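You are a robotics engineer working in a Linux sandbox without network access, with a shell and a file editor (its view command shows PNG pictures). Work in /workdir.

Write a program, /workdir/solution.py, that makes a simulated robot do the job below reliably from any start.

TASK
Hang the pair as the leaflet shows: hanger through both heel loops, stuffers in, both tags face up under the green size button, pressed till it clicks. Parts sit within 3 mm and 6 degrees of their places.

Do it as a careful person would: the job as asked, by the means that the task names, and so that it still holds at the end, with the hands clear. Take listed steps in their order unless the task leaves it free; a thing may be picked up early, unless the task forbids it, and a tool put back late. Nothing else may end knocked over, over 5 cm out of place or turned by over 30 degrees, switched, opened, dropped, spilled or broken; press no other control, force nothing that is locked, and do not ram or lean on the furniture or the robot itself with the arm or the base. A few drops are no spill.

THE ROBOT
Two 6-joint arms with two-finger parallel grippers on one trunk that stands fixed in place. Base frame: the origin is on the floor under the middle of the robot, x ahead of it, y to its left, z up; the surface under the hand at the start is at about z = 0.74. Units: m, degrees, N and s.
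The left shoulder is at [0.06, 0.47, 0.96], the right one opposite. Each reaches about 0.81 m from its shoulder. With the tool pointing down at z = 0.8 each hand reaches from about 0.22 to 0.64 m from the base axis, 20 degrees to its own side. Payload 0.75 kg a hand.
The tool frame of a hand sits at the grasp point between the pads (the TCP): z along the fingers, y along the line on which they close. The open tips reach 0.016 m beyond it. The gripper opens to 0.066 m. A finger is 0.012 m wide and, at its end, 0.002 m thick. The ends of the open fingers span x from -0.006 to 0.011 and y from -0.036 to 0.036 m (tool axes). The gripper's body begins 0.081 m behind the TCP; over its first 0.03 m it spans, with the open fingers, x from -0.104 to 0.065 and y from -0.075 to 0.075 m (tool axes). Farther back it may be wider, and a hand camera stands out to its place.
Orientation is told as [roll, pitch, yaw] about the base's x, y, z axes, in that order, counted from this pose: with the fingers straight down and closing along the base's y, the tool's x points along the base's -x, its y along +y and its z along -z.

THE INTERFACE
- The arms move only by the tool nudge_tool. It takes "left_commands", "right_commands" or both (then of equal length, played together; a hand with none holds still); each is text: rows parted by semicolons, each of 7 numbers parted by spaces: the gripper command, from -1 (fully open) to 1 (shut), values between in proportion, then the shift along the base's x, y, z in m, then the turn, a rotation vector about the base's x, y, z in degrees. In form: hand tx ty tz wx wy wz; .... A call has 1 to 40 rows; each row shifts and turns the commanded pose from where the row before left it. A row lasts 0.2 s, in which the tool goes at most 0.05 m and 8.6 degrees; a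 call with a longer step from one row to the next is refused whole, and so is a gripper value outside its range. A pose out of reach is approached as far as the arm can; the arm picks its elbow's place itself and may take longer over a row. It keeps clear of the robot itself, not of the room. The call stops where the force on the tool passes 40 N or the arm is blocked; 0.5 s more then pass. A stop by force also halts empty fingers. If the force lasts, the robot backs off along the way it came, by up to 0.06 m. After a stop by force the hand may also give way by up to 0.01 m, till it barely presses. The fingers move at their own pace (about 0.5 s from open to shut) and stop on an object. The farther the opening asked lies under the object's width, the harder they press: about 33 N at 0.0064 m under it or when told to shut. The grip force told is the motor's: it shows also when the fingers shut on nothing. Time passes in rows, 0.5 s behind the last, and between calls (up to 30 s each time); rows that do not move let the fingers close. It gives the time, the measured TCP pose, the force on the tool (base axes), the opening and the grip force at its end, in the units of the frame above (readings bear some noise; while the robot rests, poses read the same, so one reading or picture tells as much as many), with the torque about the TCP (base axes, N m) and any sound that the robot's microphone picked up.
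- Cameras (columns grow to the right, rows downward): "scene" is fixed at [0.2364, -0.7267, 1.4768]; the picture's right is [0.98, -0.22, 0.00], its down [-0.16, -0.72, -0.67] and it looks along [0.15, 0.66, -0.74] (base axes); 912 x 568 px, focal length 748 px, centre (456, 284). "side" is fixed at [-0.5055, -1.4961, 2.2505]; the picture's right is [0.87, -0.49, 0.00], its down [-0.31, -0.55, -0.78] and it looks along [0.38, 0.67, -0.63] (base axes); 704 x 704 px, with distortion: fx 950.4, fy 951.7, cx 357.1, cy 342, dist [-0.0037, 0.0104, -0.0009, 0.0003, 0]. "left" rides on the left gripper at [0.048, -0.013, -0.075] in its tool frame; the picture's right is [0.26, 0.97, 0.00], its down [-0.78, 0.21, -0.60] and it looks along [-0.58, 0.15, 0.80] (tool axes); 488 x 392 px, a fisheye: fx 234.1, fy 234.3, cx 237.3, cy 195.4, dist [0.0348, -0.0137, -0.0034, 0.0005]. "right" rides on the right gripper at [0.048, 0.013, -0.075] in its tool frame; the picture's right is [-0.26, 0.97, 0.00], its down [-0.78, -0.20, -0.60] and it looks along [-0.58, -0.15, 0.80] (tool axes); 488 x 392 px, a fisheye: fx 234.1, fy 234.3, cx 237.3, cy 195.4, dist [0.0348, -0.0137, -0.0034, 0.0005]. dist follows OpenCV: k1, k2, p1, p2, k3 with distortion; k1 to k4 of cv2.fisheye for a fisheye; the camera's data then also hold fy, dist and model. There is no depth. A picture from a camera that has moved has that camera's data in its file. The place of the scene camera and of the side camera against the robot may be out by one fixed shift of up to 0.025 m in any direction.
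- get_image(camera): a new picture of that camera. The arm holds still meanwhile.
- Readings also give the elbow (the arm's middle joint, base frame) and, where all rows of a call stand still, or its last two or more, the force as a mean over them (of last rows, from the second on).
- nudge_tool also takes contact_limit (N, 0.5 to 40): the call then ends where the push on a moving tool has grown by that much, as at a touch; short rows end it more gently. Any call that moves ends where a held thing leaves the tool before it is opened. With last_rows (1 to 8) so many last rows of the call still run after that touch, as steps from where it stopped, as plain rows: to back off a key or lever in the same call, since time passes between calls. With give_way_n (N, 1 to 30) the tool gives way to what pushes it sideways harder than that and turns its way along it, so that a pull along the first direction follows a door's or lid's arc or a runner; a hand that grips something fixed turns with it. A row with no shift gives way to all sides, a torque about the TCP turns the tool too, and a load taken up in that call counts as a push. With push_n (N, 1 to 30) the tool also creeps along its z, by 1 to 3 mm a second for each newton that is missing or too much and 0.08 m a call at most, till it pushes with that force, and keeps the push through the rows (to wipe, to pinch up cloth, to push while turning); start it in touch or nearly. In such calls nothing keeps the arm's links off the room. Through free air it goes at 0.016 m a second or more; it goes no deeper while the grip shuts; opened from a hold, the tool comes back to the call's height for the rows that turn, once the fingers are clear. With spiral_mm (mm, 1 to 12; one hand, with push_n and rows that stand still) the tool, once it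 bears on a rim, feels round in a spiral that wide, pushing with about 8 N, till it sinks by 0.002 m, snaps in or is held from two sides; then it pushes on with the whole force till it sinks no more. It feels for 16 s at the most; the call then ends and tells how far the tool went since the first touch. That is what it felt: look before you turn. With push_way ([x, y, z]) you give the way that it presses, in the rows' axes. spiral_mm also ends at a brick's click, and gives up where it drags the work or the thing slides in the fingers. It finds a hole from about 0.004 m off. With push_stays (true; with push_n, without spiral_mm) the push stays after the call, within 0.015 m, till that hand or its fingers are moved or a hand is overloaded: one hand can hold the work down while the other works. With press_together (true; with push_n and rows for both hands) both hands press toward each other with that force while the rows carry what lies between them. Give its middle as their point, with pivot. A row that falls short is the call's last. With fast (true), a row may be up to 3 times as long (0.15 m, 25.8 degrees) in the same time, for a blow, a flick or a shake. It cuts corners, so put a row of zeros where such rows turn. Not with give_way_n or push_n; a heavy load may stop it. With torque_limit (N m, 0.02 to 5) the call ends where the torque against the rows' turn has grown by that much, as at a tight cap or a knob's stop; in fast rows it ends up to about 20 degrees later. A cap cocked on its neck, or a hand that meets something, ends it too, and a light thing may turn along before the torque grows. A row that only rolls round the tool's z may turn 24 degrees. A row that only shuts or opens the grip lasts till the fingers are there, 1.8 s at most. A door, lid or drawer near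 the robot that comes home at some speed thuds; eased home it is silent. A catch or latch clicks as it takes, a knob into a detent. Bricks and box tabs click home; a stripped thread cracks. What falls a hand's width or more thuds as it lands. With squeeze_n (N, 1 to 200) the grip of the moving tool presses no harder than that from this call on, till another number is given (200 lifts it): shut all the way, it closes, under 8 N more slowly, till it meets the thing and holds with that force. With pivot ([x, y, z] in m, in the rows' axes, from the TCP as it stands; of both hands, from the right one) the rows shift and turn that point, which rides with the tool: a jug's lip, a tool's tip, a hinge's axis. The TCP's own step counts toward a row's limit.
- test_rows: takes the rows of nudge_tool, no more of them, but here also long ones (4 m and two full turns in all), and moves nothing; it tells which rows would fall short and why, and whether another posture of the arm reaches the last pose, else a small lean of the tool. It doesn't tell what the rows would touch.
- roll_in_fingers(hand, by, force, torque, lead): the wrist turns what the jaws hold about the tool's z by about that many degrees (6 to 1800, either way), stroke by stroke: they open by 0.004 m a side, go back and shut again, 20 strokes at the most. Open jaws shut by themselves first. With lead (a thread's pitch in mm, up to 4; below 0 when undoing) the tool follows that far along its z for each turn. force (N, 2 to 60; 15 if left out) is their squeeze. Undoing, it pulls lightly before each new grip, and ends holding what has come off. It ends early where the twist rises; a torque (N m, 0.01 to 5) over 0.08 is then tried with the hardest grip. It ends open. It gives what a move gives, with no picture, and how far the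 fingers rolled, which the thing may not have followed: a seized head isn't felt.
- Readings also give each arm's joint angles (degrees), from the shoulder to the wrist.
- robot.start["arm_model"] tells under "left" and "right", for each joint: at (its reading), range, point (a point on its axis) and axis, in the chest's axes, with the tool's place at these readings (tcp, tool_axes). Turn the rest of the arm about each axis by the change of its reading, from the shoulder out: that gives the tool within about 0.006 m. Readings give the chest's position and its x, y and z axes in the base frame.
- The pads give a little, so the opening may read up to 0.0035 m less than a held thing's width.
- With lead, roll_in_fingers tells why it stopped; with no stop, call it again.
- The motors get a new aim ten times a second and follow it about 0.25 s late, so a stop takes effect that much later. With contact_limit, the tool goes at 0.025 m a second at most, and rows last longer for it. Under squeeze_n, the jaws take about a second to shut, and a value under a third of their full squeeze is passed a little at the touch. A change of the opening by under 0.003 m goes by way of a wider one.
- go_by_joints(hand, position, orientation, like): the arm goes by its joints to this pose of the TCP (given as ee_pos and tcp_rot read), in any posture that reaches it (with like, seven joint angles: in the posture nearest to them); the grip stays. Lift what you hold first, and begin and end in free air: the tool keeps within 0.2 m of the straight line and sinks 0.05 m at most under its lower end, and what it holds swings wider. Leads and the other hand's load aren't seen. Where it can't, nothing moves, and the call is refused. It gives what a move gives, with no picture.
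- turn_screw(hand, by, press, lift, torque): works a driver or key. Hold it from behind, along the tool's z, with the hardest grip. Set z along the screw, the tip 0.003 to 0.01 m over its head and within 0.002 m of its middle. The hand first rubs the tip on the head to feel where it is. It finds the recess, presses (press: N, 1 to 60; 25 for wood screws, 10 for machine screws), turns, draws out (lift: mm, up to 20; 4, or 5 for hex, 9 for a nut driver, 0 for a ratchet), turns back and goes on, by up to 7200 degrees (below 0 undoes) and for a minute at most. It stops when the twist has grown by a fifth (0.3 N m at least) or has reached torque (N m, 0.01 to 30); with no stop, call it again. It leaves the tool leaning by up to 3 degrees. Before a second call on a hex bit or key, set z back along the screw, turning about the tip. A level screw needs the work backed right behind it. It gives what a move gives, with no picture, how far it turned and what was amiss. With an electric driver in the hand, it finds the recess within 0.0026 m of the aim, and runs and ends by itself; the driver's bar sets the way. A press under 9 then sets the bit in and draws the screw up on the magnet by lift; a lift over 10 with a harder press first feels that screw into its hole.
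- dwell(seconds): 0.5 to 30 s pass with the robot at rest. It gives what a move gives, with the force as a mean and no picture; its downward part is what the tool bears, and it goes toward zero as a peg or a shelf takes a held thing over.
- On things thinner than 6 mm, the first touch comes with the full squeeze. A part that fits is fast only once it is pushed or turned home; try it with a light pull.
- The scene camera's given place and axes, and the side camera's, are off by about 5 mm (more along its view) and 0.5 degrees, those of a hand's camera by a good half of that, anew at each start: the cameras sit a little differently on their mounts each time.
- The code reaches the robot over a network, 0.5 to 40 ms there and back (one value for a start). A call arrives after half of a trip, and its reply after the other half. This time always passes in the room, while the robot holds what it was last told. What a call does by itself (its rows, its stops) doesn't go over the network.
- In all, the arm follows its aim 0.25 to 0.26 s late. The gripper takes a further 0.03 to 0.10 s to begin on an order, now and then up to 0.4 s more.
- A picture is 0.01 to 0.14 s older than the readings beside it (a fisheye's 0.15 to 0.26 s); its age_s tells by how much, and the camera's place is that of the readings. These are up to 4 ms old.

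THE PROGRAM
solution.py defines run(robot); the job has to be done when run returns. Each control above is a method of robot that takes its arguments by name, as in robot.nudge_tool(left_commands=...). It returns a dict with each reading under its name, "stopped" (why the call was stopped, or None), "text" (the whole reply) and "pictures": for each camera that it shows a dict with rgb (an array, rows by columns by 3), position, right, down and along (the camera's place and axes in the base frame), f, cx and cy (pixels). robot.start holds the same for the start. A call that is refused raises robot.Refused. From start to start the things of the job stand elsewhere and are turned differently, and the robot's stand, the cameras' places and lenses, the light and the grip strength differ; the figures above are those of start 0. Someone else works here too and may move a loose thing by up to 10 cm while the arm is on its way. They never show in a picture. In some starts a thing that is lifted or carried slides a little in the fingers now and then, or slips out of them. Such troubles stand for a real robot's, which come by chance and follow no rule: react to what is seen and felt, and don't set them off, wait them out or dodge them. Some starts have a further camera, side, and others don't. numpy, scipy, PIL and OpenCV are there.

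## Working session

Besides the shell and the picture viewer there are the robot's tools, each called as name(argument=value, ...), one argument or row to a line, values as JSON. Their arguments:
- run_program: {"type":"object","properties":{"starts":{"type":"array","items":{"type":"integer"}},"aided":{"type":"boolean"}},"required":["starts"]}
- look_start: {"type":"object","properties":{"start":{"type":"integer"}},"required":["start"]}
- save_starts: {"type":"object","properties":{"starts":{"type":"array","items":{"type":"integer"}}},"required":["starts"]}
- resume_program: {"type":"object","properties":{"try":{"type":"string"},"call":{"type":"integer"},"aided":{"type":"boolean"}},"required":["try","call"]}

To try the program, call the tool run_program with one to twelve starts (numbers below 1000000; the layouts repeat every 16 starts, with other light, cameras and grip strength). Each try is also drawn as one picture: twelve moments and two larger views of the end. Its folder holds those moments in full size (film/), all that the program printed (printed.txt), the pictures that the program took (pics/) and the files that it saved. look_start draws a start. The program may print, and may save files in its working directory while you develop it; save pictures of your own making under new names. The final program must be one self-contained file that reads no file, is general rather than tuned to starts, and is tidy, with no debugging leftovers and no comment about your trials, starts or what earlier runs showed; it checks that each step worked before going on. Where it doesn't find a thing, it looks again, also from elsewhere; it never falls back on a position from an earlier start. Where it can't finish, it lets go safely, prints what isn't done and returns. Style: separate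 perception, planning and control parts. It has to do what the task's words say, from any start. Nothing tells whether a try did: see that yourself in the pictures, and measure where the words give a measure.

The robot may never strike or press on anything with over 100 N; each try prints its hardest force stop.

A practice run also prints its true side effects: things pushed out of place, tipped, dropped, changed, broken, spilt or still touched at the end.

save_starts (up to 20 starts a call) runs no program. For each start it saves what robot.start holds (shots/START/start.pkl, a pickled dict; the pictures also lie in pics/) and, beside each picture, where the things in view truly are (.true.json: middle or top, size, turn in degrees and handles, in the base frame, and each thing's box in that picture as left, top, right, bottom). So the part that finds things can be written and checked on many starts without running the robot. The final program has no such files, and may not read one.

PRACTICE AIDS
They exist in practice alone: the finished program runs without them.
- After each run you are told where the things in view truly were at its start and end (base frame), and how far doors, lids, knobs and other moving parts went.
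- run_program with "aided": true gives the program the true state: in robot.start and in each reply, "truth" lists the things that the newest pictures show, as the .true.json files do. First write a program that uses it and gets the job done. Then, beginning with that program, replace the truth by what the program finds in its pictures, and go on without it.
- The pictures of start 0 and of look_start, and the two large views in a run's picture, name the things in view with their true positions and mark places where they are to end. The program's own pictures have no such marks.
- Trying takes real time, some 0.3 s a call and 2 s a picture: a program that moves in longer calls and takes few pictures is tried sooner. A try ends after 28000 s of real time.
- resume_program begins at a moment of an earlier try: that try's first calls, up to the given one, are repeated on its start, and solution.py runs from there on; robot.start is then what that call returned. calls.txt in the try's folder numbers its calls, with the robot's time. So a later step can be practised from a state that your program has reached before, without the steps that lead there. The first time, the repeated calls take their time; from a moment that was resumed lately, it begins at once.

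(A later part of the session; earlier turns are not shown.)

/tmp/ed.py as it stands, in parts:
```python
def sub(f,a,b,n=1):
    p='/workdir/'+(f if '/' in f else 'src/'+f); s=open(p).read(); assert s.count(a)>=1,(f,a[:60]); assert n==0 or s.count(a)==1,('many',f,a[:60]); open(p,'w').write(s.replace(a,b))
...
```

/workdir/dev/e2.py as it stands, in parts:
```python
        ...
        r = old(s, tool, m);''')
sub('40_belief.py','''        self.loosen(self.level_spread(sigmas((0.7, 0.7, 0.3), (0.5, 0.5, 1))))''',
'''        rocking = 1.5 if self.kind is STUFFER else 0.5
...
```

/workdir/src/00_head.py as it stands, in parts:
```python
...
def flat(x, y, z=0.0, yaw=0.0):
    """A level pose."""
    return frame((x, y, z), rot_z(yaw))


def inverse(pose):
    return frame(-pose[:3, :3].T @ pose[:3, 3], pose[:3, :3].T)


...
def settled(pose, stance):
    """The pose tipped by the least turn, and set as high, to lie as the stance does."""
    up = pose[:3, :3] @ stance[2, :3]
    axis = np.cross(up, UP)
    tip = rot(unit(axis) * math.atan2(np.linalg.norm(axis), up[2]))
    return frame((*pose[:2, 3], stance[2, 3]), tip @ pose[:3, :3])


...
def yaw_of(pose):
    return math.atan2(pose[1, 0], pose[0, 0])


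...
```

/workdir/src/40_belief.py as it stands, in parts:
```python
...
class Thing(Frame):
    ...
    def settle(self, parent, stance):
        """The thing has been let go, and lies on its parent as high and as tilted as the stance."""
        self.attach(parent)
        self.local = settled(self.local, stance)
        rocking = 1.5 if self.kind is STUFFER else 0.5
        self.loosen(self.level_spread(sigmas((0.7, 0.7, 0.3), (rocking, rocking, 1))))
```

```bash
cd /workdir && cat src/70_control* && cat dev/build.py dev/fin.py dev/sm.sh
```

```text
# ======================================================================================
# Control: the arms
# ======================================================================================

class Setback(Exception):
    """A move did not turn out as planned; the job looks again and tries anew."""


class Surprise(Setback):
    """Things do not lie as the plan took them to."""


class Slip(Setback):
    """A held part is no longer where it should be in the fingers."""


@dataclass
class Focus:
    """What counts in a move: a spot in the tool frame, and turns as they show this far from it."""
    spot: np.ndarray
    size: float = 36 * MM

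    def weights(self, pose):
        """Turns a twist of the tool at this pose into the errors that count; height counts less."""
        return np.r_[1, 1, 0.55, [self.size] * 3][:, None] * lever(pose[:3, :3] @ self.spot)


ON_FINGERTIPS = Focus(FINGERTIP)


class Arm:
    """Moves one arm.  Its joints sag and stick: each follows only while its command leads it by
    more than a dead band, whose edges are modelled and then trimmed by the readings.  At rest
    the command lies in the middle of the band, where the joint does not creep."""

    GIVE = np.array([0.35, 0.165, 0.12, 0.6, 0.6, 0.6]) * DEG
    STICKING = np.array([0.08, 0.55, 0.36, 0.08, 0.12, 0.08]) * DEG
    STICKING_BY_LOAD = np.array([0, 0.07, 0, 0, 0, 0]) * DEG
    LEARNING = np.array([0.15, 0.45, 0.3, 0.15, 0.15, 0.15])
    SCATTER = np.array([0.03, 0.1, 0.15, 0.03, 0.03, 0.03]) * DEG
    WIGGLE = np.array([0, 0.7, 0, 0, 0, 0]) * DEG
    OUT_OF_STEP = 0.6 * DEG

    def __init__(self, robot, scene, hand):
        self.robot, self.scene, self.hand, self.tool = robot, scene, hand, scene.tools[hand]
        self.command, self.trim = self.readings.copy(), np.zeros((2, 6))
        self.posture = list(robot.start[hand + "_joint angles"])
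        self.grip, self.held_gap = -1.0, 0.0

    @property
    def readings(self):
        return self.tool.joints.readings

    def _command_for(self, readings, way):
        """At the edge of the band for joints that move this way, in its middle for those that rest."""
        torques = self.tool.linkage.weight_torques(readings)
        sticking = self.STICKING + self.STICKING_BY_LOAD * np.abs(torques)
        low, high = self.trim + (-sticking, sticking)
        return readings - self.GIVE * torques + (high + low) / 2 + way * (high - low) / 2

    def _call(self, control, **arguments):
        """Makes a call and takes in its readings.  Returns what went wrong, or None."""
        try:
            reply = control(**arguments)
        except self.robot.Refused as refusal:
            return str(refusal)
        self.scene.listen(reply["text"])
        self.posture = list(reply[self.hand + "_joint angles"])
        for hand, tool in self.scene.tools.items():
            tool.read(read_pose(reply, hand))
            tool.gap = reply[hand + "_finger_gap"]
        return reply["stopped"]

    def hold_still(self):
        """Commands the present pose outright, as the robot changes its command at stops and limits."""
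        command = self._command_for(self.readings, 0)
        pose = self.tool.linkage.forward(command)
        angles = Rotation.from_matrix(pose[:3, :3] @ TOOL_DOWN).as_euler("xyz", degrees=True)
        if not self._call(self.robot.go_by_joints, hand=self.hand, position=pose[:3, 3].tolist(),
                          orientation=angles.tolist(), like=self.posture):
            self.command = command

    def _send(self, commands, **options):
        """Sends joint commands as rows of tool motion."""
        rows, pose = [], self.tool.linkage.forward(self.command)
        for command in commands:
            twist = twist_between(pose, self.tool.linkage.forward(command))
            pose = twisted(pose, twist)
            parts = max(1, math.ceil(max(np.linalg.norm(twist[:3]) / 0.048, np.linalg.norm(twist[3:]) / (8.4 * DEG))))
            numbers = np.r_[self.grip, twist[:3] / parts, twist[3:] / parts / DEG]
            rows += [" ".join("%.6f" % number for number in numbers)] * parts
        self.command = commands[-1]
        for first in range(0, len(rows), 40):
            text = "; ".join(rows[first:first + 40])
            trouble = self._call(self.robot.nudge_tool, **{self.hand + "_commands": text}, **options)
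            if trouble:
                self.command = self.readings
                self.hold_still()
                raise Setback("the %s arm was stopped: %s" % (self.hand, trouble))

    def follow(self, path, learn=True):
        """Leads the joints along a path of readings.  Learning is for moves in free air."""
        aim, way, commands = self.readings, np.zeros(6), []
        for target in path:
            step = target - aim
            moves = np.abs(step) > np.where(step * way > 0, 0, 0.02 * DEG)
            way = np.where(moves, np.sign(step), way)
            if not commands and len(path) > 1:
                commands.append(self._command_for(aim, 0.8 * way))
            aim = np.where(moves, target, aim)
            commands.append(self._command_for(aim, way))
        # The robot passes over very small steps; a wiggle within the shoulder's band makes it take them.
        rest = self._command_for(aim, 0)
        self._send(commands + ([commands[-1]] if way[1] else [commands[-1] - self.WIGGLE]) + [rest])
        if learn:
            error = aim - self.readings
            share = np.where([way < 0, way > 0], 1, np.where(self.STICKING > 0.3 * DEG, 0.3 * np.abs(way), 1))
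            self.trim += self.LEARNING * share * np.clip(error, -self.OUT_OF_STEP, self.OUT_OF_STEP)
            self.trim = np.clip(self.trim, -1.2 * DEG, 1.2 * DEG)
            if np.abs(error).max() > self.OUT_OF_STEP or len(path) > 12:
                self.hold_still()

    def _fine_step(self, target, focus):
        """The joint step that best reaches the target.  The shoulder and the elbow move
        inexactly, so they stay put where the others can do without them."""
        jacobian = focus.weights(self.tool.pose) @ self.tool.linkage.jacobian(self.readings)
        error = jacobian @ (target - self.readings)
        doubt = (self.SCATTER * np.linalg.norm(jacobian, axis=0)) ** 2
        options = []
        for shoulder, elbow in itertools.product((0, 1), repeat=2):
            free = np.array([1, shoulder, elbow, 1, 1, 1])
            step = np.linalg.lstsq(jacobian * free, error, rcond=1e-9)[0] * free
            options.append((np.sum((error - jacobian @ step) ** 2) + doubt @ free, step))
        return min(options, key=lambda option: option[0])[1]

    def distance_to(self, pose, focus=ON_FINGERTIPS):
        return np.linalg.norm(focus.weights(self.tool.pose) @ twist_between(self.tool.pose, pose))

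    def reach(self, pose, tolerance, focus=ON_FINGERTIPS, tries=6, learn=True):
        """Goes straight to a pose and works off what the soft joints leave.  Returns False if
        something holds the hand back."""
        if joint_room(self.tool.readings_for(pose)) < -9 * DEG:
            raise Setback("a pose is out of the %s arm's reach" % self.hand)
        distance, stalls = self.distance_to(pose, focus), 0
        for _ in range(tries):
            if distance < tolerance or stalls == 2:
                break
            if distance > 5 * MM:
                self.follow(straight_path(self.tool, self.tool.pose, pose, 8 * MM), learn)
            else:
                self.follow([self.readings + self._fine_step(self.tool.readings_for(pose), focus)], learn)
            before, distance = distance, self.distance_to(pose, focus)
            stalls = stalls + 1 if distance > max(3 * MM, 0.5 * before) else 0
        return stalls < 2

    def travel(self, pose):
        """Goes to a pose over whatever is in between."""
        path = free_path(self.scene, self.tool, pose)
        if path is None:
            raise Setback("the %s hand has no free path" % self.hand)
        self.follow(path)

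    def rise(self, height):
        """Goes up, drawing in where the arm is at its limit."""
        readings = self.tool.readings_for(raised(self.tool.pose, height))
        top = self.tool.pose_at(np.clip(readings, JOINT_LOW - 8 * DEG, JOINT_HIGH + 6 * DEG))
        self.follow(straight_path(self.tool, self.tool.pose, top, 12 * MM))

    def push_down(self, force):
        """Bears down on the fingertips with about that force, without pushing sideways."""
        wrench = np.r_[-force * UP, np.cross(self.tool.pose[:3, :3] @ FINGERTIP, -force * UP)]
        bend = self.GIVE * (self.tool.linkage.jacobian(self.readings).T @ wrench)
        goal = self._command_for(self.readings, np.clip(bend / (0.3 * DEG), -1, 1)) + bend
        self._send([(self.command + goal) / 2, goal])

    def open_to(self, gap):
        self.grip = 1 - 2 * gap / FULL_GAP
        self._send([self.command])

    def shut(self, force):
        self.grip = 1.0
        self._send([self.command] * 2, squeeze_n=force)

    def has_lost_its_load(self):
        return self.tool.gap < self.held_gap - max(2.5 * MM, 0.2 * self.held_gap)


import glob,sys
s=''.join(open(f).read() for f in sorted(glob.glob('/workdir/src/*.py')))
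if 'final' not in sys.argv: s+=open('/workdir/dev/debug.py').read()
for a in sys.argv[1:]:
    if a.startswith('only='): s=s.replace('_ONLY = None','_ONLY = [%s]'%a[5:])
open('/workdir/solution.py','w').write(s); compile(s,'solution.py','exec'); print(len(s.split('\n')),'lines')
# true end state of runs, against the hanger's nominal place
import sys,pickle,glob,math,numpy as np
np.set_printoptions(suppress=True,linewidth=200,precision=1)
def state(run,upto=None):
    T={}
    for f in sorted(glob.glob(f'/workdir/runs/{run}/st/*.pkl'))[-2:]:
        t=pickle.load(open(f,'rb'))['truth']; t=t['things'] if isinstance(t,dict) else t
        for n in set(x['name'] for x in t): 
            c=[x for x in t if x['name']==n]
            if len(c)>=len(T.get(n,[])): T[n]=c
    return T
for run in sys.argv[1:]:
    T=state(run); h=T['studded hanger'][0]; J=np.round((np.array(h["centre"][:2])*1e3-(6,0))/50)*50+(6+25.7,0)
    def rel(x): return np.array(x['centre'][:2])*1e3-J
    def yaw(x,n=0,p=360): return (x['yaw']+90-n+p/2)%p-p/2
    out=['%s hanger %s %d'%(run,rel(h)+(25.7,0),yaw(h))]
    for s in sorted(T['light blue trainer'],key=lambda x:-x['centre'][1]):
        side=np.sign(rel(s)[1]); u=min(T['pulp stuffer'],key=lambda x:np.linalg.norm(rel(x)-rel(s))); a=math.radians(yaw(s)); d=rel(u)-rel(s)
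        d=np.array([[math.cos(a),math.sin(a)],[-math.sin(a),math.cos(a)]])@d
        out.append('shoe %s %d stuffer jig %s in shoe %s yaw %d tilt %d'%(rel(s)-(100.3,43*side),yaw(s),rel(u)-(65.5,43*side),d+(34.8,0),yaw(u,0,180),u['tilt']))
    print('\n    '.join(out))
    print('   ',' '.join('%s %s %d t%d'%(n[:5],rel(T[n][0])-(-28.1,y),yaw(T[n][0],a) if y else 0,T[n][0]['tilt']) for n,y,a in (('kraft tag',19.9,-90),('barcode tag',-19.9,90),('green size button',0,0)) if n in T))
#!/bin/bash
for d in "$@"; do echo "== $d"; grep -E "SETBACK|PLACED|CARRY|EXC|BRING|UNLOAD|brought|REFIND|END|TEXT|GOREF|GOSTOP|SQUARED" /workdir/runs/$d/log.txt | cut -c1-${W:-160} | head -${N:-60}; done
```

```bash
cd /workdir/dev && cat > e8.py <<'EOF'
from ed import *
sub('40_belief.py', """        self.local = settled(self.local, stance)
""", """        self.local = settled(self.local, stance @ flat(0, 0, 0, yaw_of(inverse(stance) @ self.local)))
""")
EOF
cat ed.py; python e8.py && python build.py && cat debug.py
```

```text
def sub(f,a,b,n=1):
    p='/workdir/'+(f if '/' in f else 'src/'+f); s=open(p).read(); assert s.count(a)>=1,(f,a[:60]); assert n==0 or s.count(a)==1,('many',f,a[:60]); open(p,'w').write(s.replace(a,b))
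def between(f,a,b,new):
    p='/workdir/'+(f if '/' in f else 'src/'+f); s=open(p).read(); assert s.count(a)==1,(f,a,s.count(a)); i=s.index(a); j=s.index(b,i+1) if b else len(s); open(p,'w').write(s[:i]+new+s[j:])
2712 lines


# ---------------- development hooks (not part of the final file) ----------------
import pickle as _pk, time as _tm, traceback as _tb, sys as _sys
np.set_printoptions(suppress=True, linewidth=200, precision=2)
_ONLY = None
_LOG = open('log.txt', 'w') if __name__ != 'sol' else None
_ST = {'clock': 0.0, 'pic': 0, 'call': 0, 'truth': None}
_KINDS = {k.name: k for k in [v for v in list(globals().values()) if isinstance(v, Kind)] + OTHER_BUTTONS}
def _log(*a):
    print('%6.1f' % _ST['clock'], *a, file=_LOG, flush=True)
class _Proxy:
    def __init__(s, r): s.r = r; s.start = r.start; s.Refused = r.Refused
    def nudge_tool(s, **k):
        rep = s.r.nudge_tool(**k); _ST['clock'] = rep['clock']; _ST['call'] += 1; _ST['last'] = rep
        extra = [l[:160] for l in rep['text'].split('\n') if l and not l.startswith(('left', 'right', 'clock', 'chest', 'taken', 'stops so far', 'stopped in'))]
        if extra or rep['stopped']: _log('   TEXT', rep['stopped'], extra)
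        return rep
    def go_by_joints(s, **k):
        _ST['call'] += 1
        try: rep = s.r.go_by_joints(**k)
        except s.Refused as e: _log('   GOREFUSED', str(e)[:150]); raise
        _ST['clock'] = rep['clock']; _ST['last'] = rep
        if rep['stopped']: _log('   GOSTOP', rep['stopped'])
        return rep
    def get_image(s, **k):
        rep = s.r.get_image(**k); _ST['pic'] += 1; _ST['call'] += 1; _ST['data'] = rep['pictures'][k['camera']]; _ST['truth'] = rep.get('truth'); return rep
def _state(sc):
    fr = sc.belief.frames
    return dict(cov=np.float32(sc.belief.covariance) if False else sc.belief.covariance.copy(), frames=[dict(local=f.local, parent=fr.index(f.parent) if f.parent is not None else None,
        **{k: getattr(f, k) for k in ('readings', 'offsets', 'gap', 'found', 'leftness', 'finger_fits', 'finger_looks', 'may_have_toppled') if hasattr(f, k)}, kind=f.kind.name if hasattr(f, 'kind') else None) for f in fr],
        bare=np.packbits(sc.table.bare), strange=np.packbits(sc.table.strange), cams=list(sc.cameras))
def _wrap(cls, name):
    def deco(fn):
        old = getattr(cls, name)
        setattr(cls, name, lambda s, *a, **k: fn(old, s, *a, **k))
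    return deco
_CEN = {'light blue trainer': 82.3, 'studded hanger': -25.7, 'kraft tag': -19.9, 'barcode tag': -19.9}
if _LOG:
    os.makedirs('st', exist_ok=True)
    @_wrap(Job, 'look')
    def _(old, s, camera, *watched):
        before = _state(s.scene); t0 = _tm.process_time(); out = old(s, camera, *watched); d = dict(_ST['data'])
        d['rgb'] = cv2.imencode('.png', d['rgb'])[1]
        _pk.dump(dict(before=before, after=_state(s.scene), camera=camera, data=d, truth=_ST['truth'], watched=[s.scene.things.index(t) for t in watched]), open('st/%03d.pkl' % _ST['pic'], 'wb'))
        _log('  pic', _ST['pic'], 'call', _ST['call'], camera, '%.1fs' % (_tm.process_time() - t0), ' '.join('%s%s:%.2f/%d/%.0f%s' % ('*' * (t in watched), t.name[:3], x.fit.merit, x.fit.count, x.fit.surprise, '' if x.good else '!!' if x.refuted else '!') for t, x in out.items() if x.fit.count or t in watched))
        for t in watched:
            if t.kind is HANGER and not t.held and t.parent: _log('     hanger', t.local[:3, 3] / MM, '%.1f' % (yaw_of(t.local) / DEG))
            if t.held:
                g = s.__dict__.get('_grasp'); e = twist_between(inverse(g.pose), t.local); tip = FINGERTIP - t.local[:3, 3]
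                _log('     in hand', (e[:3] + np.cross(e[3:], tip)) / MM, e[3:] / DEG, 'gap %.1f' % (t.parent.gap / MM))
        return out
    @_wrap(Arm, 'follow')
    def _(old, s, path, learn=True):
        q0 = s.readings
        try: old(s, path, learn)
        finally:
            e = twist_between(s.tool.pose_at(path[-1]), s.tool.pose); m = twist_between(s.tool.pose_at(q0), s.tool.pose_at(path[-1]))
            _log('    mv', s.hand[0], 'n%d %.1fmm' % (len(path), np.linalg.norm(m[:3]) / MM), 'err', np.round(e[:3] / MM, 1), np.round(e[3:] / DEG, 1), 'dq', np.clip((path[-1] - q0) / DEG, -9, 9), 'qe', (s.readings - path[-1]) / DEG, 'trim', s.trim[:, 1:3].ravel() / DEG, 'el %.0f' % (s.readings[2] / DEG), 'F', _ST['last'][s.hand + '_contact_force'])
    @_wrap(Arm, 'push_down')
    def _(old, s, f):
        p = s.tool.pose; old(s, f); e = twist_between(p, s.tool.pose); _log('    push', f, e[:3] / MM, e[3:] / DEG, _ST['last'][s.hand + '_contact_force'])
    @_wrap(Arm, 'shut')
    def _(old, s, f):
        old(s, f); _log('  shut', f, 'gap %.1f' % (s.tool.gap / MM), _ST['last'][s.hand + '_gripper_force'])
    @_wrap(Job, 'steer')
    def _(old, s, arm, aim, *a):
        try: old(s, arm, aim, *a)
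        finally: e = twist_between(aim(), arm.tool.pose); _log('   steered', e[:3] / MM, e[3:] / DEG)
    @_wrap(Job, 'carry_out')
    def _(old, s, c, step):
        T = c.grasp.pose; s._grasp = c.grasp
        msg = 'CARRY %s %s %s tip %s lean %.0f%s roll %.0f cost %.1f from %s %.0f to %s %.0f call %d' % (c.thing.name, c.tool.hand, 'final' if c.goal.base else 'aside', np.round(apply(T, FINGERTIP) / MM), math.degrees(math.acos(min(1, -T[2, 2]))), 'c' if T[2, 0] < -1e-3 else 'b', math.degrees(math.asin(T[2, 1])), c.cost, np.round(c.thing.pose[:3, 3] / MM), yaw_of(c.thing.pose) / DEG, np.round(c.goal.pose[:3, 3] / MM), yaw_of(c.goal.pose) / DEG, _ST['call'])
        _log(msg)
        old(s, c, step)
        m = c.goal.miss(c.thing); _log('PLACED', c.thing.name, '%.1f mm %.1f %.1f deg' % (m[0] / MM, m[1] / DEG, m[2] / DEG), (inverse(c.goal.pose) @ c.thing.pose)[:3, 3] / MM)
    @_wrap(Scene, 'discover')
    def _(old, s, thing, cams):
        r = old(s, thing, cams); _log('  discover', thing.name, cams, r, np.round(thing.pose[:3, 3] / MM), '%.0f' % (yaw_of(thing.pose) / DEG), 'tilt %.0f' % (tilt_of(thing.pose) / DEG)); return r
    @_wrap(Job, 'bring')
    def _(old, s, arm, thing, goal, check):
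        try: old(s, arm, thing, goal, check)
        except Setback as e: _log('  BRINGFAIL', e); raise
        m = goal.miss(thing); _log('  brought', thing.name, '%.1f mm %.1f %.1f deg' % (m[0] / MM, m[1] / DEG, m[2] / DEG), (inverse(goal.pose) @ thing.pose)[:3, 3] / MM, 'el %.0f' % (arm.readings[2] / DEG))
    @_wrap(Job, 'square_up')
    def _(old, s, arm, h):
        old(s, arm, h); _log('  SQUARED %.1f' % (yaw_of(inverse(s.scene.one(JIG).pose) @ h.pose) / DEG))
    @_wrap(Job, 'advance')
    def _(old, s, step):
        try: old(s, step)
        except Setback as e: _log('SETBACK', step.kind.name, ':', e); raise
    @_wrap(Job, 'unload')
    def _(old, s, arm, thing, step):
        _log('UNLOAD', thing.name)
        try: old(s, arm, thing, step)
        except Setback as e: _log('UNLOADFAIL', e); raise
    @_wrap(Scene, 'refind_load')
    def _(old, s, tool, m):
        r = old(s, tool, m); _log('  REFIND', r); return r
    if _ONLY:
        _ls = leaflet_steps
        leaflet_steps = lambda: [x for i, x in enumerate(_ls()) if i in _ONLY]
    _run = run
    def run(robot):
        try: _run(_Proxy(robot))
        except Exception: _log('EXC', _tb.format_exc()); print(_tb.format_exc()[-300:])
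        _log('END cpu %.0f pics %d calls %d' % (_tm.process_time(), _ST['pic'], _ST['call']))
```

run_program(
  starts=[12,13,14],
  aided=true,
)

```text
start 12: the program ran to its end; ended at 627 s after 410 calls; force stops 0; side effects: none; picture: runs/023_start12/film.png
truly, at the start (base frame, m): studded hanger middle [0.37, 0.199, 0.771], turned -93.0 degrees; kraft tag middle [0.373, 0.098, 0.763], turned -93.0 degrees; barcode tag middle [0.369, 0.033, 0.763], turned -93.0 degrees; light blue trainer middle [0.463, -0.571, 0.782], turned -91.0 degrees; pulp stuffer middle [0.319, -0.16, 0.772], turned -74.0 degrees; light blue trainer middle [0.411, -0.328, 0.782], turned -71.0 degrees; pulp stuffer middle [0.577, -0.193, 0.772], turned 158.0 degrees; green size button middle [0.397, -0.057, 0.748], turned 164.0 degrees; tag rest middle [0.375, 0.133, 0.751], turned -93.0 degrees; yellow size button middle [0.52, 0.07, 0.748], turned -90.0 degrees; red size button middle [0.56, 0.13, 0.748], turned -90.0 degrees; shoe strap middle [0.42, -0.325, 0.802], turned to -0.0 degrees (shut 0.0, open 110.0)
truly, at the end (base frame, m): studded hanger middle [0.406, -0.199, 0.819], turned -90.0 degrees; kraft tag middle [0.404, -0.18, 0.815], turned 180.0 degrees; barcode tag middle [0.405, -0.22, 0.816], turned 1.0 degrees; light blue trainer middle [0.532, -0.157, 0.782], turned -89.0 degrees; pulp stuffer middle [0.497, -0.156, 0.795], turned -90.0 degrees; light blue trainer middle [0.531, -0.242, 0.782], turned -90.0 degrees; pulp stuffer middle [0.497, -0.244, 0.795], turned 90.0 degrees; green size button middle [0.405, -0.199, 0.825], turned -167.0 degrees; tag rest middle [0.375, 0.133, 0.751], turned -93.0 degrees
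truly, parts that move: shoe strap turns from 0 (shut) to 110 (open) degrees: -0 at the start, -0 to -0 on the way, -0 at the end; shoe strap turns from 0 (shut) to 110 (open) degrees: -0 at the start, -0 to -0 on the way, -0 at the end; shoe strap turns from 0 (shut) to 110 (open) degrees: -0 at the start, -0 to -0 on the way, -0 at the end; shoe strap turns from 0 (shut) to 110 (open) degrees: -0 at the start, -0 to -0 on the way, -0 at the end; shoe strap turns from 0 (shut) to 110 (open) degrees: -0 at the start, -0 to -0 on the way, -0 at the end; shoe strap turns from 0 (shut) to 110 (open) degrees: -0 at the start, -0 to -0 on the way, -0 at the end; shoe strap turns from 0 (shut) to 110 (open) degrees: -0 at the start, -0 to -0 on the way, -0 at the end; shoe strap turns from 0 (shut) to 110 (open) degrees: -0 at the start, -0 to -0 on the way, -0 at the end
The pair is hung.

start 13: the program ran to its end; ended at 568 s after 332 calls; force stops 0; side effects: none; picture: runs/023_start13/film.png
truly, at the start (base frame, m): studded hanger middle [0.4, 0.249, 0.771], turned -109.0 degrees; kraft tag middle [0.376, 0.152, 0.763], turned -109.0 degrees; barcode tag middle [0.354, 0.09, 0.763], turned -109.0 degrees; light blue trainer middle [0.543, -0.084, 0.782], turned 20.0 degrees; pulp stuffer middle [0.594, -0.326, 0.772], turned 7.0 degrees; light blue trainer middle [0.397, -0.308, 0.782], turned -93.0 degrees; pulp stuffer middle [0.386, -0.472, 0.772], turned -180.0 degrees; green size button middle [0.601, 0.278, 0.748], turned 95.0 degrees; shoe strap middle [0.406, -0.309, 0.802], turned to -0.0 degrees (shut 0.0, open 110.0); tag rest middle [0.387, 0.185, 0.751], turned -109.0 degrees; shoe strap middle [0.539, -0.075, 0.802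], turned to -0.0 degrees (shut 0.0, open 110.0); yellow size button middle [0.52, 0.17, 0.748], turned -90.0 degrees; red size button middle [0.56, 0.23, 0.748], turned -90.0 degrees
truly, at the end (base frame, m): studded hanger middle [0.406, -0.099, 0.819], turned -91.0 degrees; kraft tag middle [0.405, -0.08, 0.815], turned 180.0 degrees; barcode tag middle [0.404, -0.12, 0.816], turned 1.0 degrees; light blue trainer middle [0.532, -0.054, 0.782], turned -90.0 degrees; pulp stuffer middle [0.496, -0.144, 0.795], turned -90.0 degrees; light blue trainer middle [0.532, -0.144, 0.782], turned -90.0 degrees; pulp stuffer middle [0.496, -0.053, 0.795], turned 90.0 degrees; green size button middle [0.404, -0.099, 0.825], turned 110.0 degrees; tag rest middle [0.387, 0.185, 0.751], turned -109.0 degrees
truly, parts that move: shoe strap turns from 0 (shut) to 110 (open) degrees: -0 at the start, -0 to -0 on the way, -0 at the end; shoe strap turns from 0 (shut) to 110 (open) degrees: -0 at the start, -0 to -0 on the way, -0 at the end; shoe strap turns from 0 (shut) to 110 (open) degrees: -0 at the start, -0 to -0 on the way, -0 at the end; shoe strap turns from 0 (shut) to 110 (open) degrees: -0 at the start, -0 to -0 on the way, -0 at the end; shoe strap turns from 0 (shut) to 110 (open) degrees: -0 at the start, -0 to -0 on the way, -0 at the end; shoe strap turns from 0 (shut) to 110 (open) degrees: -0 at the start, -0 to -0 on the way, -0 at the end; shoe strap turns from 0 (shut) to 110 (open) degrees: -0 at the start, -0 to -0 on the way, -0 at the end; shoe strap turns from 0 (shut) to 110 (open) degrees: -0 at the start, -0 to -0 on the way, -0 at the end
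The pair is hung.

start 14: the program ran to its end; ended at 516 s after 324 calls; force stops 0; side effects: none; picture: runs/023_start14/film.png
truly, at the start (base frame, m): studded hanger middle [0.354, 0.127, 0.771], turned -95.0 degrees; kraft tag middle [0.354, 0.027, 0.763], turned -95.0 degrees; barcode tag middle [0.348, -0.038, 0.763], turned -95.0 degrees; light blue trainer middle [0.555, -0.525, 0.782], turned -75.0 degrees; pulp stuffer middle [0.544, -0.038, 0.772], turned 25.0 degrees; light blue trainer middle [0.495, -0.405, 0.782], turned 88.0 degrees; pulp stuffer middle [0.358, -0.34, 0.772], turned -49.0 degrees; green size button middle [0.479, -0.12, 0.748], turned -49.0 degrees; tag rest middle [0.357, 0.062, 0.751], turned -95.0 degrees; yellow size button middle [0.52, 0.12, 0.748], turned -90.0 degrees; red size button middle [0.56, 0.18, 0.748], turned -90.0 degrees; shoe strap middle [0.485, -0.404, 0.802], turned to -0.0 degrees (shut 0.0, open 110.0)
truly, at the end (base frame, m): studded hanger middle [0.406, -0.149, 0.819], turned -91.0 degrees; kraft tag middle [0.406, -0.129, 0.815], turned 178.0 degrees; barcode tag middle [0.405, -0.168, 0.816], turned 0.0 degrees; light blue trainer middle [0.533, -0.107, 0.782], turned -89.0 degrees; pulp stuffer middle [0.498, -0.195, 0.795], turned -91.0 degrees; light blue trainer middle [0.532, -0.194, 0.782], turned -89.0 degrees; pulp stuffer middle [0.499, -0.107, 0.795], turned -90.0 degrees; green size button middle [0.404, -0.149, 0.825], turned -44.0 degrees; tag rest middle [0.357, 0.062, 0.751], turned -95.0 degrees
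truly, parts that move: shoe strap turns from 0 (shut) to 110 (open) degrees: -0 at the start, -0 to -0 on the way, -0 at the end; shoe strap turns from 0 (shut) to 110 (open) degrees: -0 at the start, -0 to -0 on the way, -0 at the end; shoe strap turns from 0 (shut) to 110 (open) degrees: -0 at the start, -0 to -0 on the way, -0 at the end; shoe strap turns from 0 (shut) to 110 (open) degrees: -0 at the start, -0 to -0 on the way, -0 at the end; shoe strap turns from 0 (shut) to 110 (open) degrees: -0 at the start, -0 to -0 on the way, -0 at the end; shoe strap turns from 0 (shut) to 110 (open) degrees: -0 at the start, -0 to -0 on the way, -0 at the end; shoe strap turns from 0 (shut) to 110 (open) degrees: -0 at the start, -0 to -0 on the way, -0 at the end; shoe strap turns from 0 (shut) to 110 (open) degrees: -0 at the start, -0 to -0 on the way, -0 at the end
The pair is hung.
```

```bash
cd /workdir && dev/sm.sh 023_start12 023_start13 023_start14 && cd dev && python fin.py 023_start12 023_start13 023_start14
```

```text
== 023_start12
  19.7 CARRY hanger left aside tip [-28.   0.   8.] lean 20c roll 0 cost 4.8 from [393. 199. 762.] -4 to [360. -75. 740.] -67 call 9
  46.1   brought hanger 0.9 mm 0.2 0.2 deg [ 0.59 -0.12  0.78] el 70
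  49.5 PLACED hanger 1.6 mm 0.0 0.0 deg [ 0.89  1.21 -0.48]
  49.5 CARRY hanger right final tip [-28.   0.   7.] lean 5b roll 0 cost 0.7 from [361. -75. 740.] -68 to [ 429. -200.  810.] -0 call 31
  91.2   brought hanger 0.6 mm 0.0 0.2 deg [-0.32 -0.55  0.02] el 105
  94.2 PLACED hanger 0.6 mm 0.1 0.2 deg [-0.51 -0.22 -0.11]
  94.2 CARRY stuffer right aside tip [ 0.  0. 52.] lean 20b roll 0 cost 1.9 from [ 573. -194.  740.] 65 to [ 535. -355.  740.] 0 call 60
 143.9   brought stuffer 4.2 mm 0.2 0.4 deg [0.04 0.74 4.18] el 104
 147.0 PLACED stuffer 1.6 mm 0.2 0.8 deg [-1.    1.23  0.5 ]
 147.0 CARRY left shoe right final tip [64.  0. 48.] lean 15b roll 0 cost 0.8 from [ 373. -571.  740.] -1 to [ 445. -157.  740.] -0 call 85
 215.9   brought left shoe 1.5 mm 0.1 0.3 deg [-0.37 -0.14  1.72] el 80
 219.6 PLACED left shoe 0.6 mm 0.0 0.5 deg [-0.23  0.04 -0.5 ]
 219.6 CARRY right shoe right final tip [48.  0. 48.] lean 5c roll 0 cost 1.2 from [ 326. -353.  740.] 18 to [ 444. -244.  740.] -0 call 120
 266.7   brought right shoe 1.4 mm 0.1 0.3 deg [ 0.54 -0.12  0.89] el 88
 270.6 PLACED right shoe 0.4 mm 0.1 0.1 deg [-0.25  0.18 -0.36]
 270.6 CARRY stuffer right final tip [ 0.  0. 52.] lean 10b roll 0 cost 0.7 from [ 313. -159.  740.] 13 to [ 491. -159.  763.] -0 call 152
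 307.2   brought stuffer 2.6 mm 0.2 0.5 deg [0.76 0.06 2.42] el 75
 310.7   brought stuffer 2.6 mm 0.1 0.6 deg [-0.11  0.11  2.53] el 75
 313.8 PLACED stuffer 0.4 mm 0.0 0.5 deg [-0.02  0.26  0.21]
 313.8 CARRY stuffer right final tip [ 0.  0. 52.] lean 0b roll 0 cost 0.7 from [ 534. -356.  741.] 0 to [ 490. -243.  764.] -0 call 184
 350.9   brought stuffer 4.2 mm 0.2 0.4 deg [-0.06  1.23  3.94] el 82
 355.7   brought stuffer 3.7 mm 0.1 0.4 deg [-0.24  0.85  3.6 ] el 82
 358.8 PLACED stuffer 2.6 mm 0.3 3.5 deg [-0.19  0.61  0.07]
 358.8 CARRY stuffer right final tip [ 0.  0. 52.] lean 10b roll 0 cost 1.0 from [ 489. -243.  764.] -1 to [ 489. -243.  764.] -1 call 220
 381.4   brought stuffer 2.8 mm 0.4 0.2 deg [-0.62  1.59  2.33] el 94
 386.1   brought stuffer 2.9 mm 0.3 0.4 deg [-0.57  1.22  2.61] el 94
 390.0 PLACED stuffer 2.8 mm 0.1 2.5 deg [-0.42  1.44  0.13]
 390.0 CARRY stuffer right final tip [ 0.  0. 52.] lean 10b roll 0 cost 1.0 from [ 489. -241.  764.] -1 to [ 489. -243.  764.] -1 call 245
 405.2   brought stuffer 3.0 mm 0.3 1.9 deg [-0.51  1.02  2.52] el 93
 409.8   brought stuffer 3.8 mm 0.0 1.8 deg [0.15 1.57 3.03] el 93
 414.6   brought stuffer 2.1 mm 0.1 2.3 deg [ 0.12 -0.92  1.72] el 92
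 417.6 PLACED stuffer 0.4 mm 0.1 0.8 deg [-0.17 -0.7   0.15]
 417.6 CARRY right shoe right final tip [64.  0. 48.] lean 0b roll 0 cost 0.6 from [ 441. -240.  740.] -1 to [ 443. -244.  740.] -1 call 273
 447.2   brought right shoe 1.9 mm 0.1 0.1 deg [-0.46  0.7   1.47] el 83
 451.1 PLACED right shoe 1.6 mm 0.2 0.3 deg [-1.12  0.93  0.28]
 451.1 CARRY kraft tag left aside tip [-36.   0.  -3.] lean 0b roll 0 cost 6.3 from [389.  97. 762.] -4 to [380. 115. 762.] 56 call 295
 488.0   brought kraft tag 2.0 mm 0.1 0.2 deg [ 1.15 -0.16  1.69] el 84
 491.2 PLACED kraft tag 1.2 mm 0.4 0.3 deg [1.08 0.58 0.09]
 491.2 CARRY kraft tag right final tip [-36.   0.  -3.] lean 25c roll 0 cost 6.0 from [380. 116. 762.] 56 to [ 398. -201.  814.] -91 call 320
 529.3   brought kraft tag 0.6 mm 0.7 0.3 deg [ 0.28 -0.1   0.62] el 71
 532.1 PLACED kraft tag 0.3 mm 0.6 0.2 deg [-0.25 -0.22  0.11]
 532.1 CARRY barcode tag right final tip [-41.   0.  -3.] lean 20c roll 0 cost 4.3 from [385.  32. 762.] -4 to [ 398. -201.  815.] 89 call 346
 563.6   brought barcode tag 1.0 mm 0.3 0.2 deg [ 0.04 -0.15  1.01] el 114
 566.7 PLACED barcode tag 0.6 mm 0.6 0.3 deg [ 0.19 -0.17  0.49]
 566.7 CARRY green button right final tip [0. 0. 6.] lean 5b roll 0 cost 0.5 from [392. -57. 740.] 2 to [ 398. -201.  816.] 29 call 373
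 607.6    TEXT None ['heard: snap']
 611.0   brought green button 1.9 mm 0.0 0.3 deg [0.64 0.25 1.76] el 104
 613.1   SQUARED 0.1
 616.6 PLACED green button 0.2 mm 0.0 0.2 deg [ 0.07 -0.11  0.19]
 627.0 END cpu 113 pics 154 calls 410
== 023_start13
  22.5 CARRY hanger left final tip [-28.   0.   9.] lean 35b roll 0 cost 4.3 from [426. 243. 762.] -19 to [432. -98. 810.] -0 call 9
  66.2   brought hanger 1.1 mm 0.1 0.1 deg [ 0.78  0.01 -0.8 ] el 64
  69.2 PLACED hanger 0.7 mm 0.1 0.2 deg [ 0.61 -0.09 -0.3 ]
  69.2 CARRY left shoe right final tip [64.  0. 48.] lean 30c roll -5 cost 9.4 from [ 571. -160.  740.] 110 to [450. -56. 740.] 0 call 34
 145.6   brought left shoe 1.1 mm 0.2 0.5 deg [-0.39  0.63  1.2 ] el 62
 150.3 PLACED left shoe 0.6 mm 0.3 0.4 deg [ 0.53 -0.34 -0.12]
 150.3 CARRY right shoe right final tip [64.  0. 48.] lean 10b roll 0 cost 0.7 from [ 310. -304.  740.] -3 to [ 446. -144.  740.] 0 call 74
 198.1   brought right shoe 2.0 mm 0.2 0.3 deg [-0.23  1.26  1.27] el 73
 201.8 PLACED right shoe 1.3 mm 0.4 0.4 deg [-0.18  0.86 -0.45]
 201.8 CARRY stuffer right final tip [ 0.  0. 52.] lean 30b roll 0 cost 2.8 from [ 380. -474.  740.] 90 to [493. -58. 763.] 1 call 106
 251.1   brought stuffer 3.0 mm 0.2 0.4 deg [-0.88  0.9   2.84] el 66
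 255.8   brought stuffer 2.8 mm 0.1 0.5 deg [-0.87  0.47  2.74] el 66
 258.7 PLACED stuffer 1.2 mm 0.1 0.6 deg [-0.92  1.1   0.33]
 258.7 CARRY stuffer right final tip [ 0.  0. 52.] lean 36b roll 8 cost 5.4 from [ 588. -328.  740.] 97 to [ 492. -144.  764.] 1 call 141
 335.1   brought stuffer 3.5 mm 0.4 0.5 deg [ 1.45 -0.63  2.96] el 91
 337.5   brought stuffer 3.4 mm 0.2 0.7 deg [1.68 0.31 2.97] el 91
 340.0   brought stuffer 2.6 mm 0.1 0.7 deg [ 0.24 -0.06  2.54] el 91
 343.3 PLACED stuffer 0.2 mm 0.2 1.6 deg [0.78 0.03 0.2 ]
 343.3 CARRY kraft tag left final tip [-36.   0.  -3.] lean 35c roll 0 cost 5.6 from [390. 143. 762.] -20 to [ 399. -102.  813.] -90 call 184
 381.2   brought kraft tag 0.7 mm 0.3 0.4 deg [-0.24  0.04  0.61] el 66
 384.3 PLACED kraft tag 0.5 mm 0.1 0.1 deg [-0.38  0.25  0.12]
 384.3 CARRY right shoe right final tip [56.  0. 48.] lean 10b roll 0 cost 0.8 from [ 442. -146.  740.] 1 to [ 445. -145.  740.] -0 call 213
 423.8   brought right shoe 1.3 mm 0.0 0.2 deg [-0.4  -0.13  1.58] el 76
 427.6 PLACED right shoe 1.0 mm 0.1 0.5 deg [-0.58 -0.09 -0.16]
 427.6 CARRY barcode tag left aside tip [-36.   0.  -3.] lean 5c roll 0 cost 5.1 from [369.  82. 762.] -20 to [362. 105. 762.] 55 call 233
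 464.8   brought barcode tag 1.6 mm 0.0 0.1 deg [ 0.38 -1.08  1.2 ] el 84
 467.5 PLACED barcode tag 1.3 mm 0.1 0.1 deg [ 0.48 -1.1   0.23]
 467.5 CARRY barcode tag right final tip [-41.   0.  -3.] lean 25c roll 0 cost 3.9 from [363. 105. 762.] 55 to [ 399. -102.  814.] 90 call 257
 506.1   brought barcode tag 1.1 mm 1.4 0.5 deg [-0.51  0.35  0.83] el 105
 509.0 PLACED barcode tag 0.8 mm 1.6 0.3 deg [-0.23  0.27  0.73]
 509.0 CARRY green button left final tip [0. 0. 8.] lean 35c roll 0 cost 3.5 from [598. 275. 740.] -1 to [ 399. -101.  815.] 15 call 287
 555.2   brought green button 2.4 mm 0.0 0.2 deg [-0.    0.69  2.34] el 60
 556.4    TEXT None ['heard: snap']
 557.3   SQUARED -0.3
 560.5 PLACED green button 0.4 mm 0.0 0.4 deg [ 0.25 -0.16  0.33]
 567.5 END cpu 127 pics 121 calls 332
== 023_start14
  19.4 CARRY hanger right final tip [-28.   0.   9.] lean 35c roll 0 cost 4.6 from [378. 130. 762.] -5 to [ 433. -144.  810.] 1 call 9
  59.3   brought hanger 0.6 mm 0.1 0.3 deg [-0.24  0.4  -0.55] el 112
  62.6 PLACED hanger 0.8 mm 0.1 0.2 deg [-0.11  0.65 -0.41]
  62.6 CARRY stuffer right aside tip [ 0.  0. 52.] lean 30c roll 0 cost 5.0 from [545. -30. 740.] 115 to [ 410. -250.  740.] 158 call 43
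 103.7   brought stuffer 2.0 mm 0.2 0.4 deg [0.46 0.23 2.01] el 125
 106.8 PLACED stuffer 0.6 mm 0.3 0.7 deg [ 0.3  -0.25  0.17]
 106.8 CARRY green button right aside tip [0. 0. 6.] lean 5b roll 0 cost 5.0 from [ 480. -114.  740.] -0 to [ 335. -250.  740.] 0 call 68
 145.1   brought green button 1.2 mm 0.0 0.0 deg [-0.5  -0.49  0.99] el 115
 148.1 PLACED green button 0.2 mm 0.0 0.2 deg [ 0.1  -0.14  0.11]
 148.1 CARRY left shoe right final tip [64.  0. 48.] lean 25b roll 0 cost 1.9 from [ 483. -539.  740.] 16 to [ 454. -100.  740.] 1 call 94
 209.8   brought left shoe 1.5 mm 0.0 0.3 deg [-0.49  0.68  1.68] el 76
 213.1 PLACED left shoe 0.6 mm 0.1 0.5 deg [-0.14 -0.25 -0.89]
 213.1 CARRY right shoe right final tip [64.  0. 48.] lean 10b roll 0 cost 0.8 from [ 583. -400.  740.] 179 to [ 455. -186.  740.] 1 call 129
 267.9   brought right shoe 1.8 mm 0.0 0.3 deg [0.33 0.02 1.46] el 77
 271.6 PLACED right shoe 0.5 mm 0.5 0.5 deg [ 0.46 -1.16 -0.58]
 271.6 CARRY stuffer right final tip [ 0.  0. 52.] lean 15b roll 0 cost 1.9 from [ 365. -335.  740.] 43 to [ 502. -101.  763.] 1 call 162
 329.8   brought stuffer 3.2 mm 0.1 0.7 deg [0.15 0.2  3.16] el 62
 332.8 PLACED stuffer 0.9 mm 0.1 0.4 deg [0.6  0.12 0.22]
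 332.8 CARRY stuffer right final tip [ 0.  0. 52.] lean 10b roll 0 cost 0.8 from [ 412. -250.  740.] 157 to [ 502. -187.  764.] 1 call 196
 377.2   brought stuffer 2.4 mm 0.1 0.2 deg [-0.33  0.08  2.34] el 83
 380.4 PLACED stuffer 0.4 mm 0.3 0.5 deg [-0.14  0.2   0.24]
 380.4 CARRY kraft tag right final tip [-36.   0.  -4.] lean 6b roll -4 cost 4.3 from [376.  31. 762.] -5 to [ 409. -143.  814.] -89 call 224
 415.4   brought kraft tag 1.5 mm 0.4 0.4 deg [0.1  0.28 1.4 ] el 75
 418.2 PLACED kraft tag 0.6 mm 0.3 0.2 deg [0.07 0.49 0.5 ]
 418.2 CARRY barcode tag right final tip [-41.   0.  -3.] lean 10c roll 0 cost 1.9 from [371. -34. 762.] -5 to [ 409. -143.  814.] 91 call 254
 462.5   brought barcode tag 0.9 mm 0.0 0.1 deg [ 0.41 -0.14  0.78] el 88
 465.4 PLACED barcode tag 1.0 mm 0.2 0.2 deg [ 0.65 -0.4   0.56]
 465.4 CARRY green button right final tip [0. 0. 6.] lean 0b roll 0 cost 0.4 from [ 336. -250.  740.] -2 to [ 409. -143.  815.] 1 call 286
 499.5    TEXT None ['heard: snap']
 502.9   brought green button 2.0 mm 0.0 0.3 deg [-0.18 -0.45  1.9 ] el 85
 506.8   SQUARED -0.6
 510.0 PLACED green button 0.4 mm 0.0 0.3 deg [0.08 0.11 0.35]
 516.0 END cpu 92 pics 118 calls 324
023_start12 hanger [0. 1.] 0
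    shoe [0. 0.] 1 stuffer jig [-0.2  1. ] in shoe [-0.2  1.6] yaw 0 tilt 3
    shoe [-1.  1.] 0 stuffer jig [-0.2 -1. ] in shoe [ 0.8 -2. ] yaw 0 tilt 3
    kraft [0.4 0.1] 0 t0 barco [ 1.4 -0.1] 1 t0 green [1.4 1. ] 0 t0
023_start13 hanger [0. 1.] -1
    shoe [0. 3.] 0 stuffer jig [-1.2  4. ] in shoe [-1.2  1. ] yaw 0 tilt 3
    shoe [ 0. -1.] 0 stuffer jig [-1.2 -1. ] in shoe [-1.2  0. ] yaw 0 tilt 3
    kraft [1.4 0.1] 0 t0 barco [ 0.4 -0.1] 1 t0 green [0.4 1. ] 0 t0
023_start14 hanger [0. 1.] -1
    shoe [1. 0.] 1 stuffer jig [1.8 0. ] in shoe [0.8 0.6] yaw 0 tilt 3
    shoe [ 0. -1.] 1 stuffer jig [ 0.8 -2. ] in shoe [ 0.8 -0.4] yaw -1 tilt 3
    kraft [2.4 1.1] -2 t0 barco [1.4 1.9] 0 t0 green [0.4 1. ] 0 t0
```

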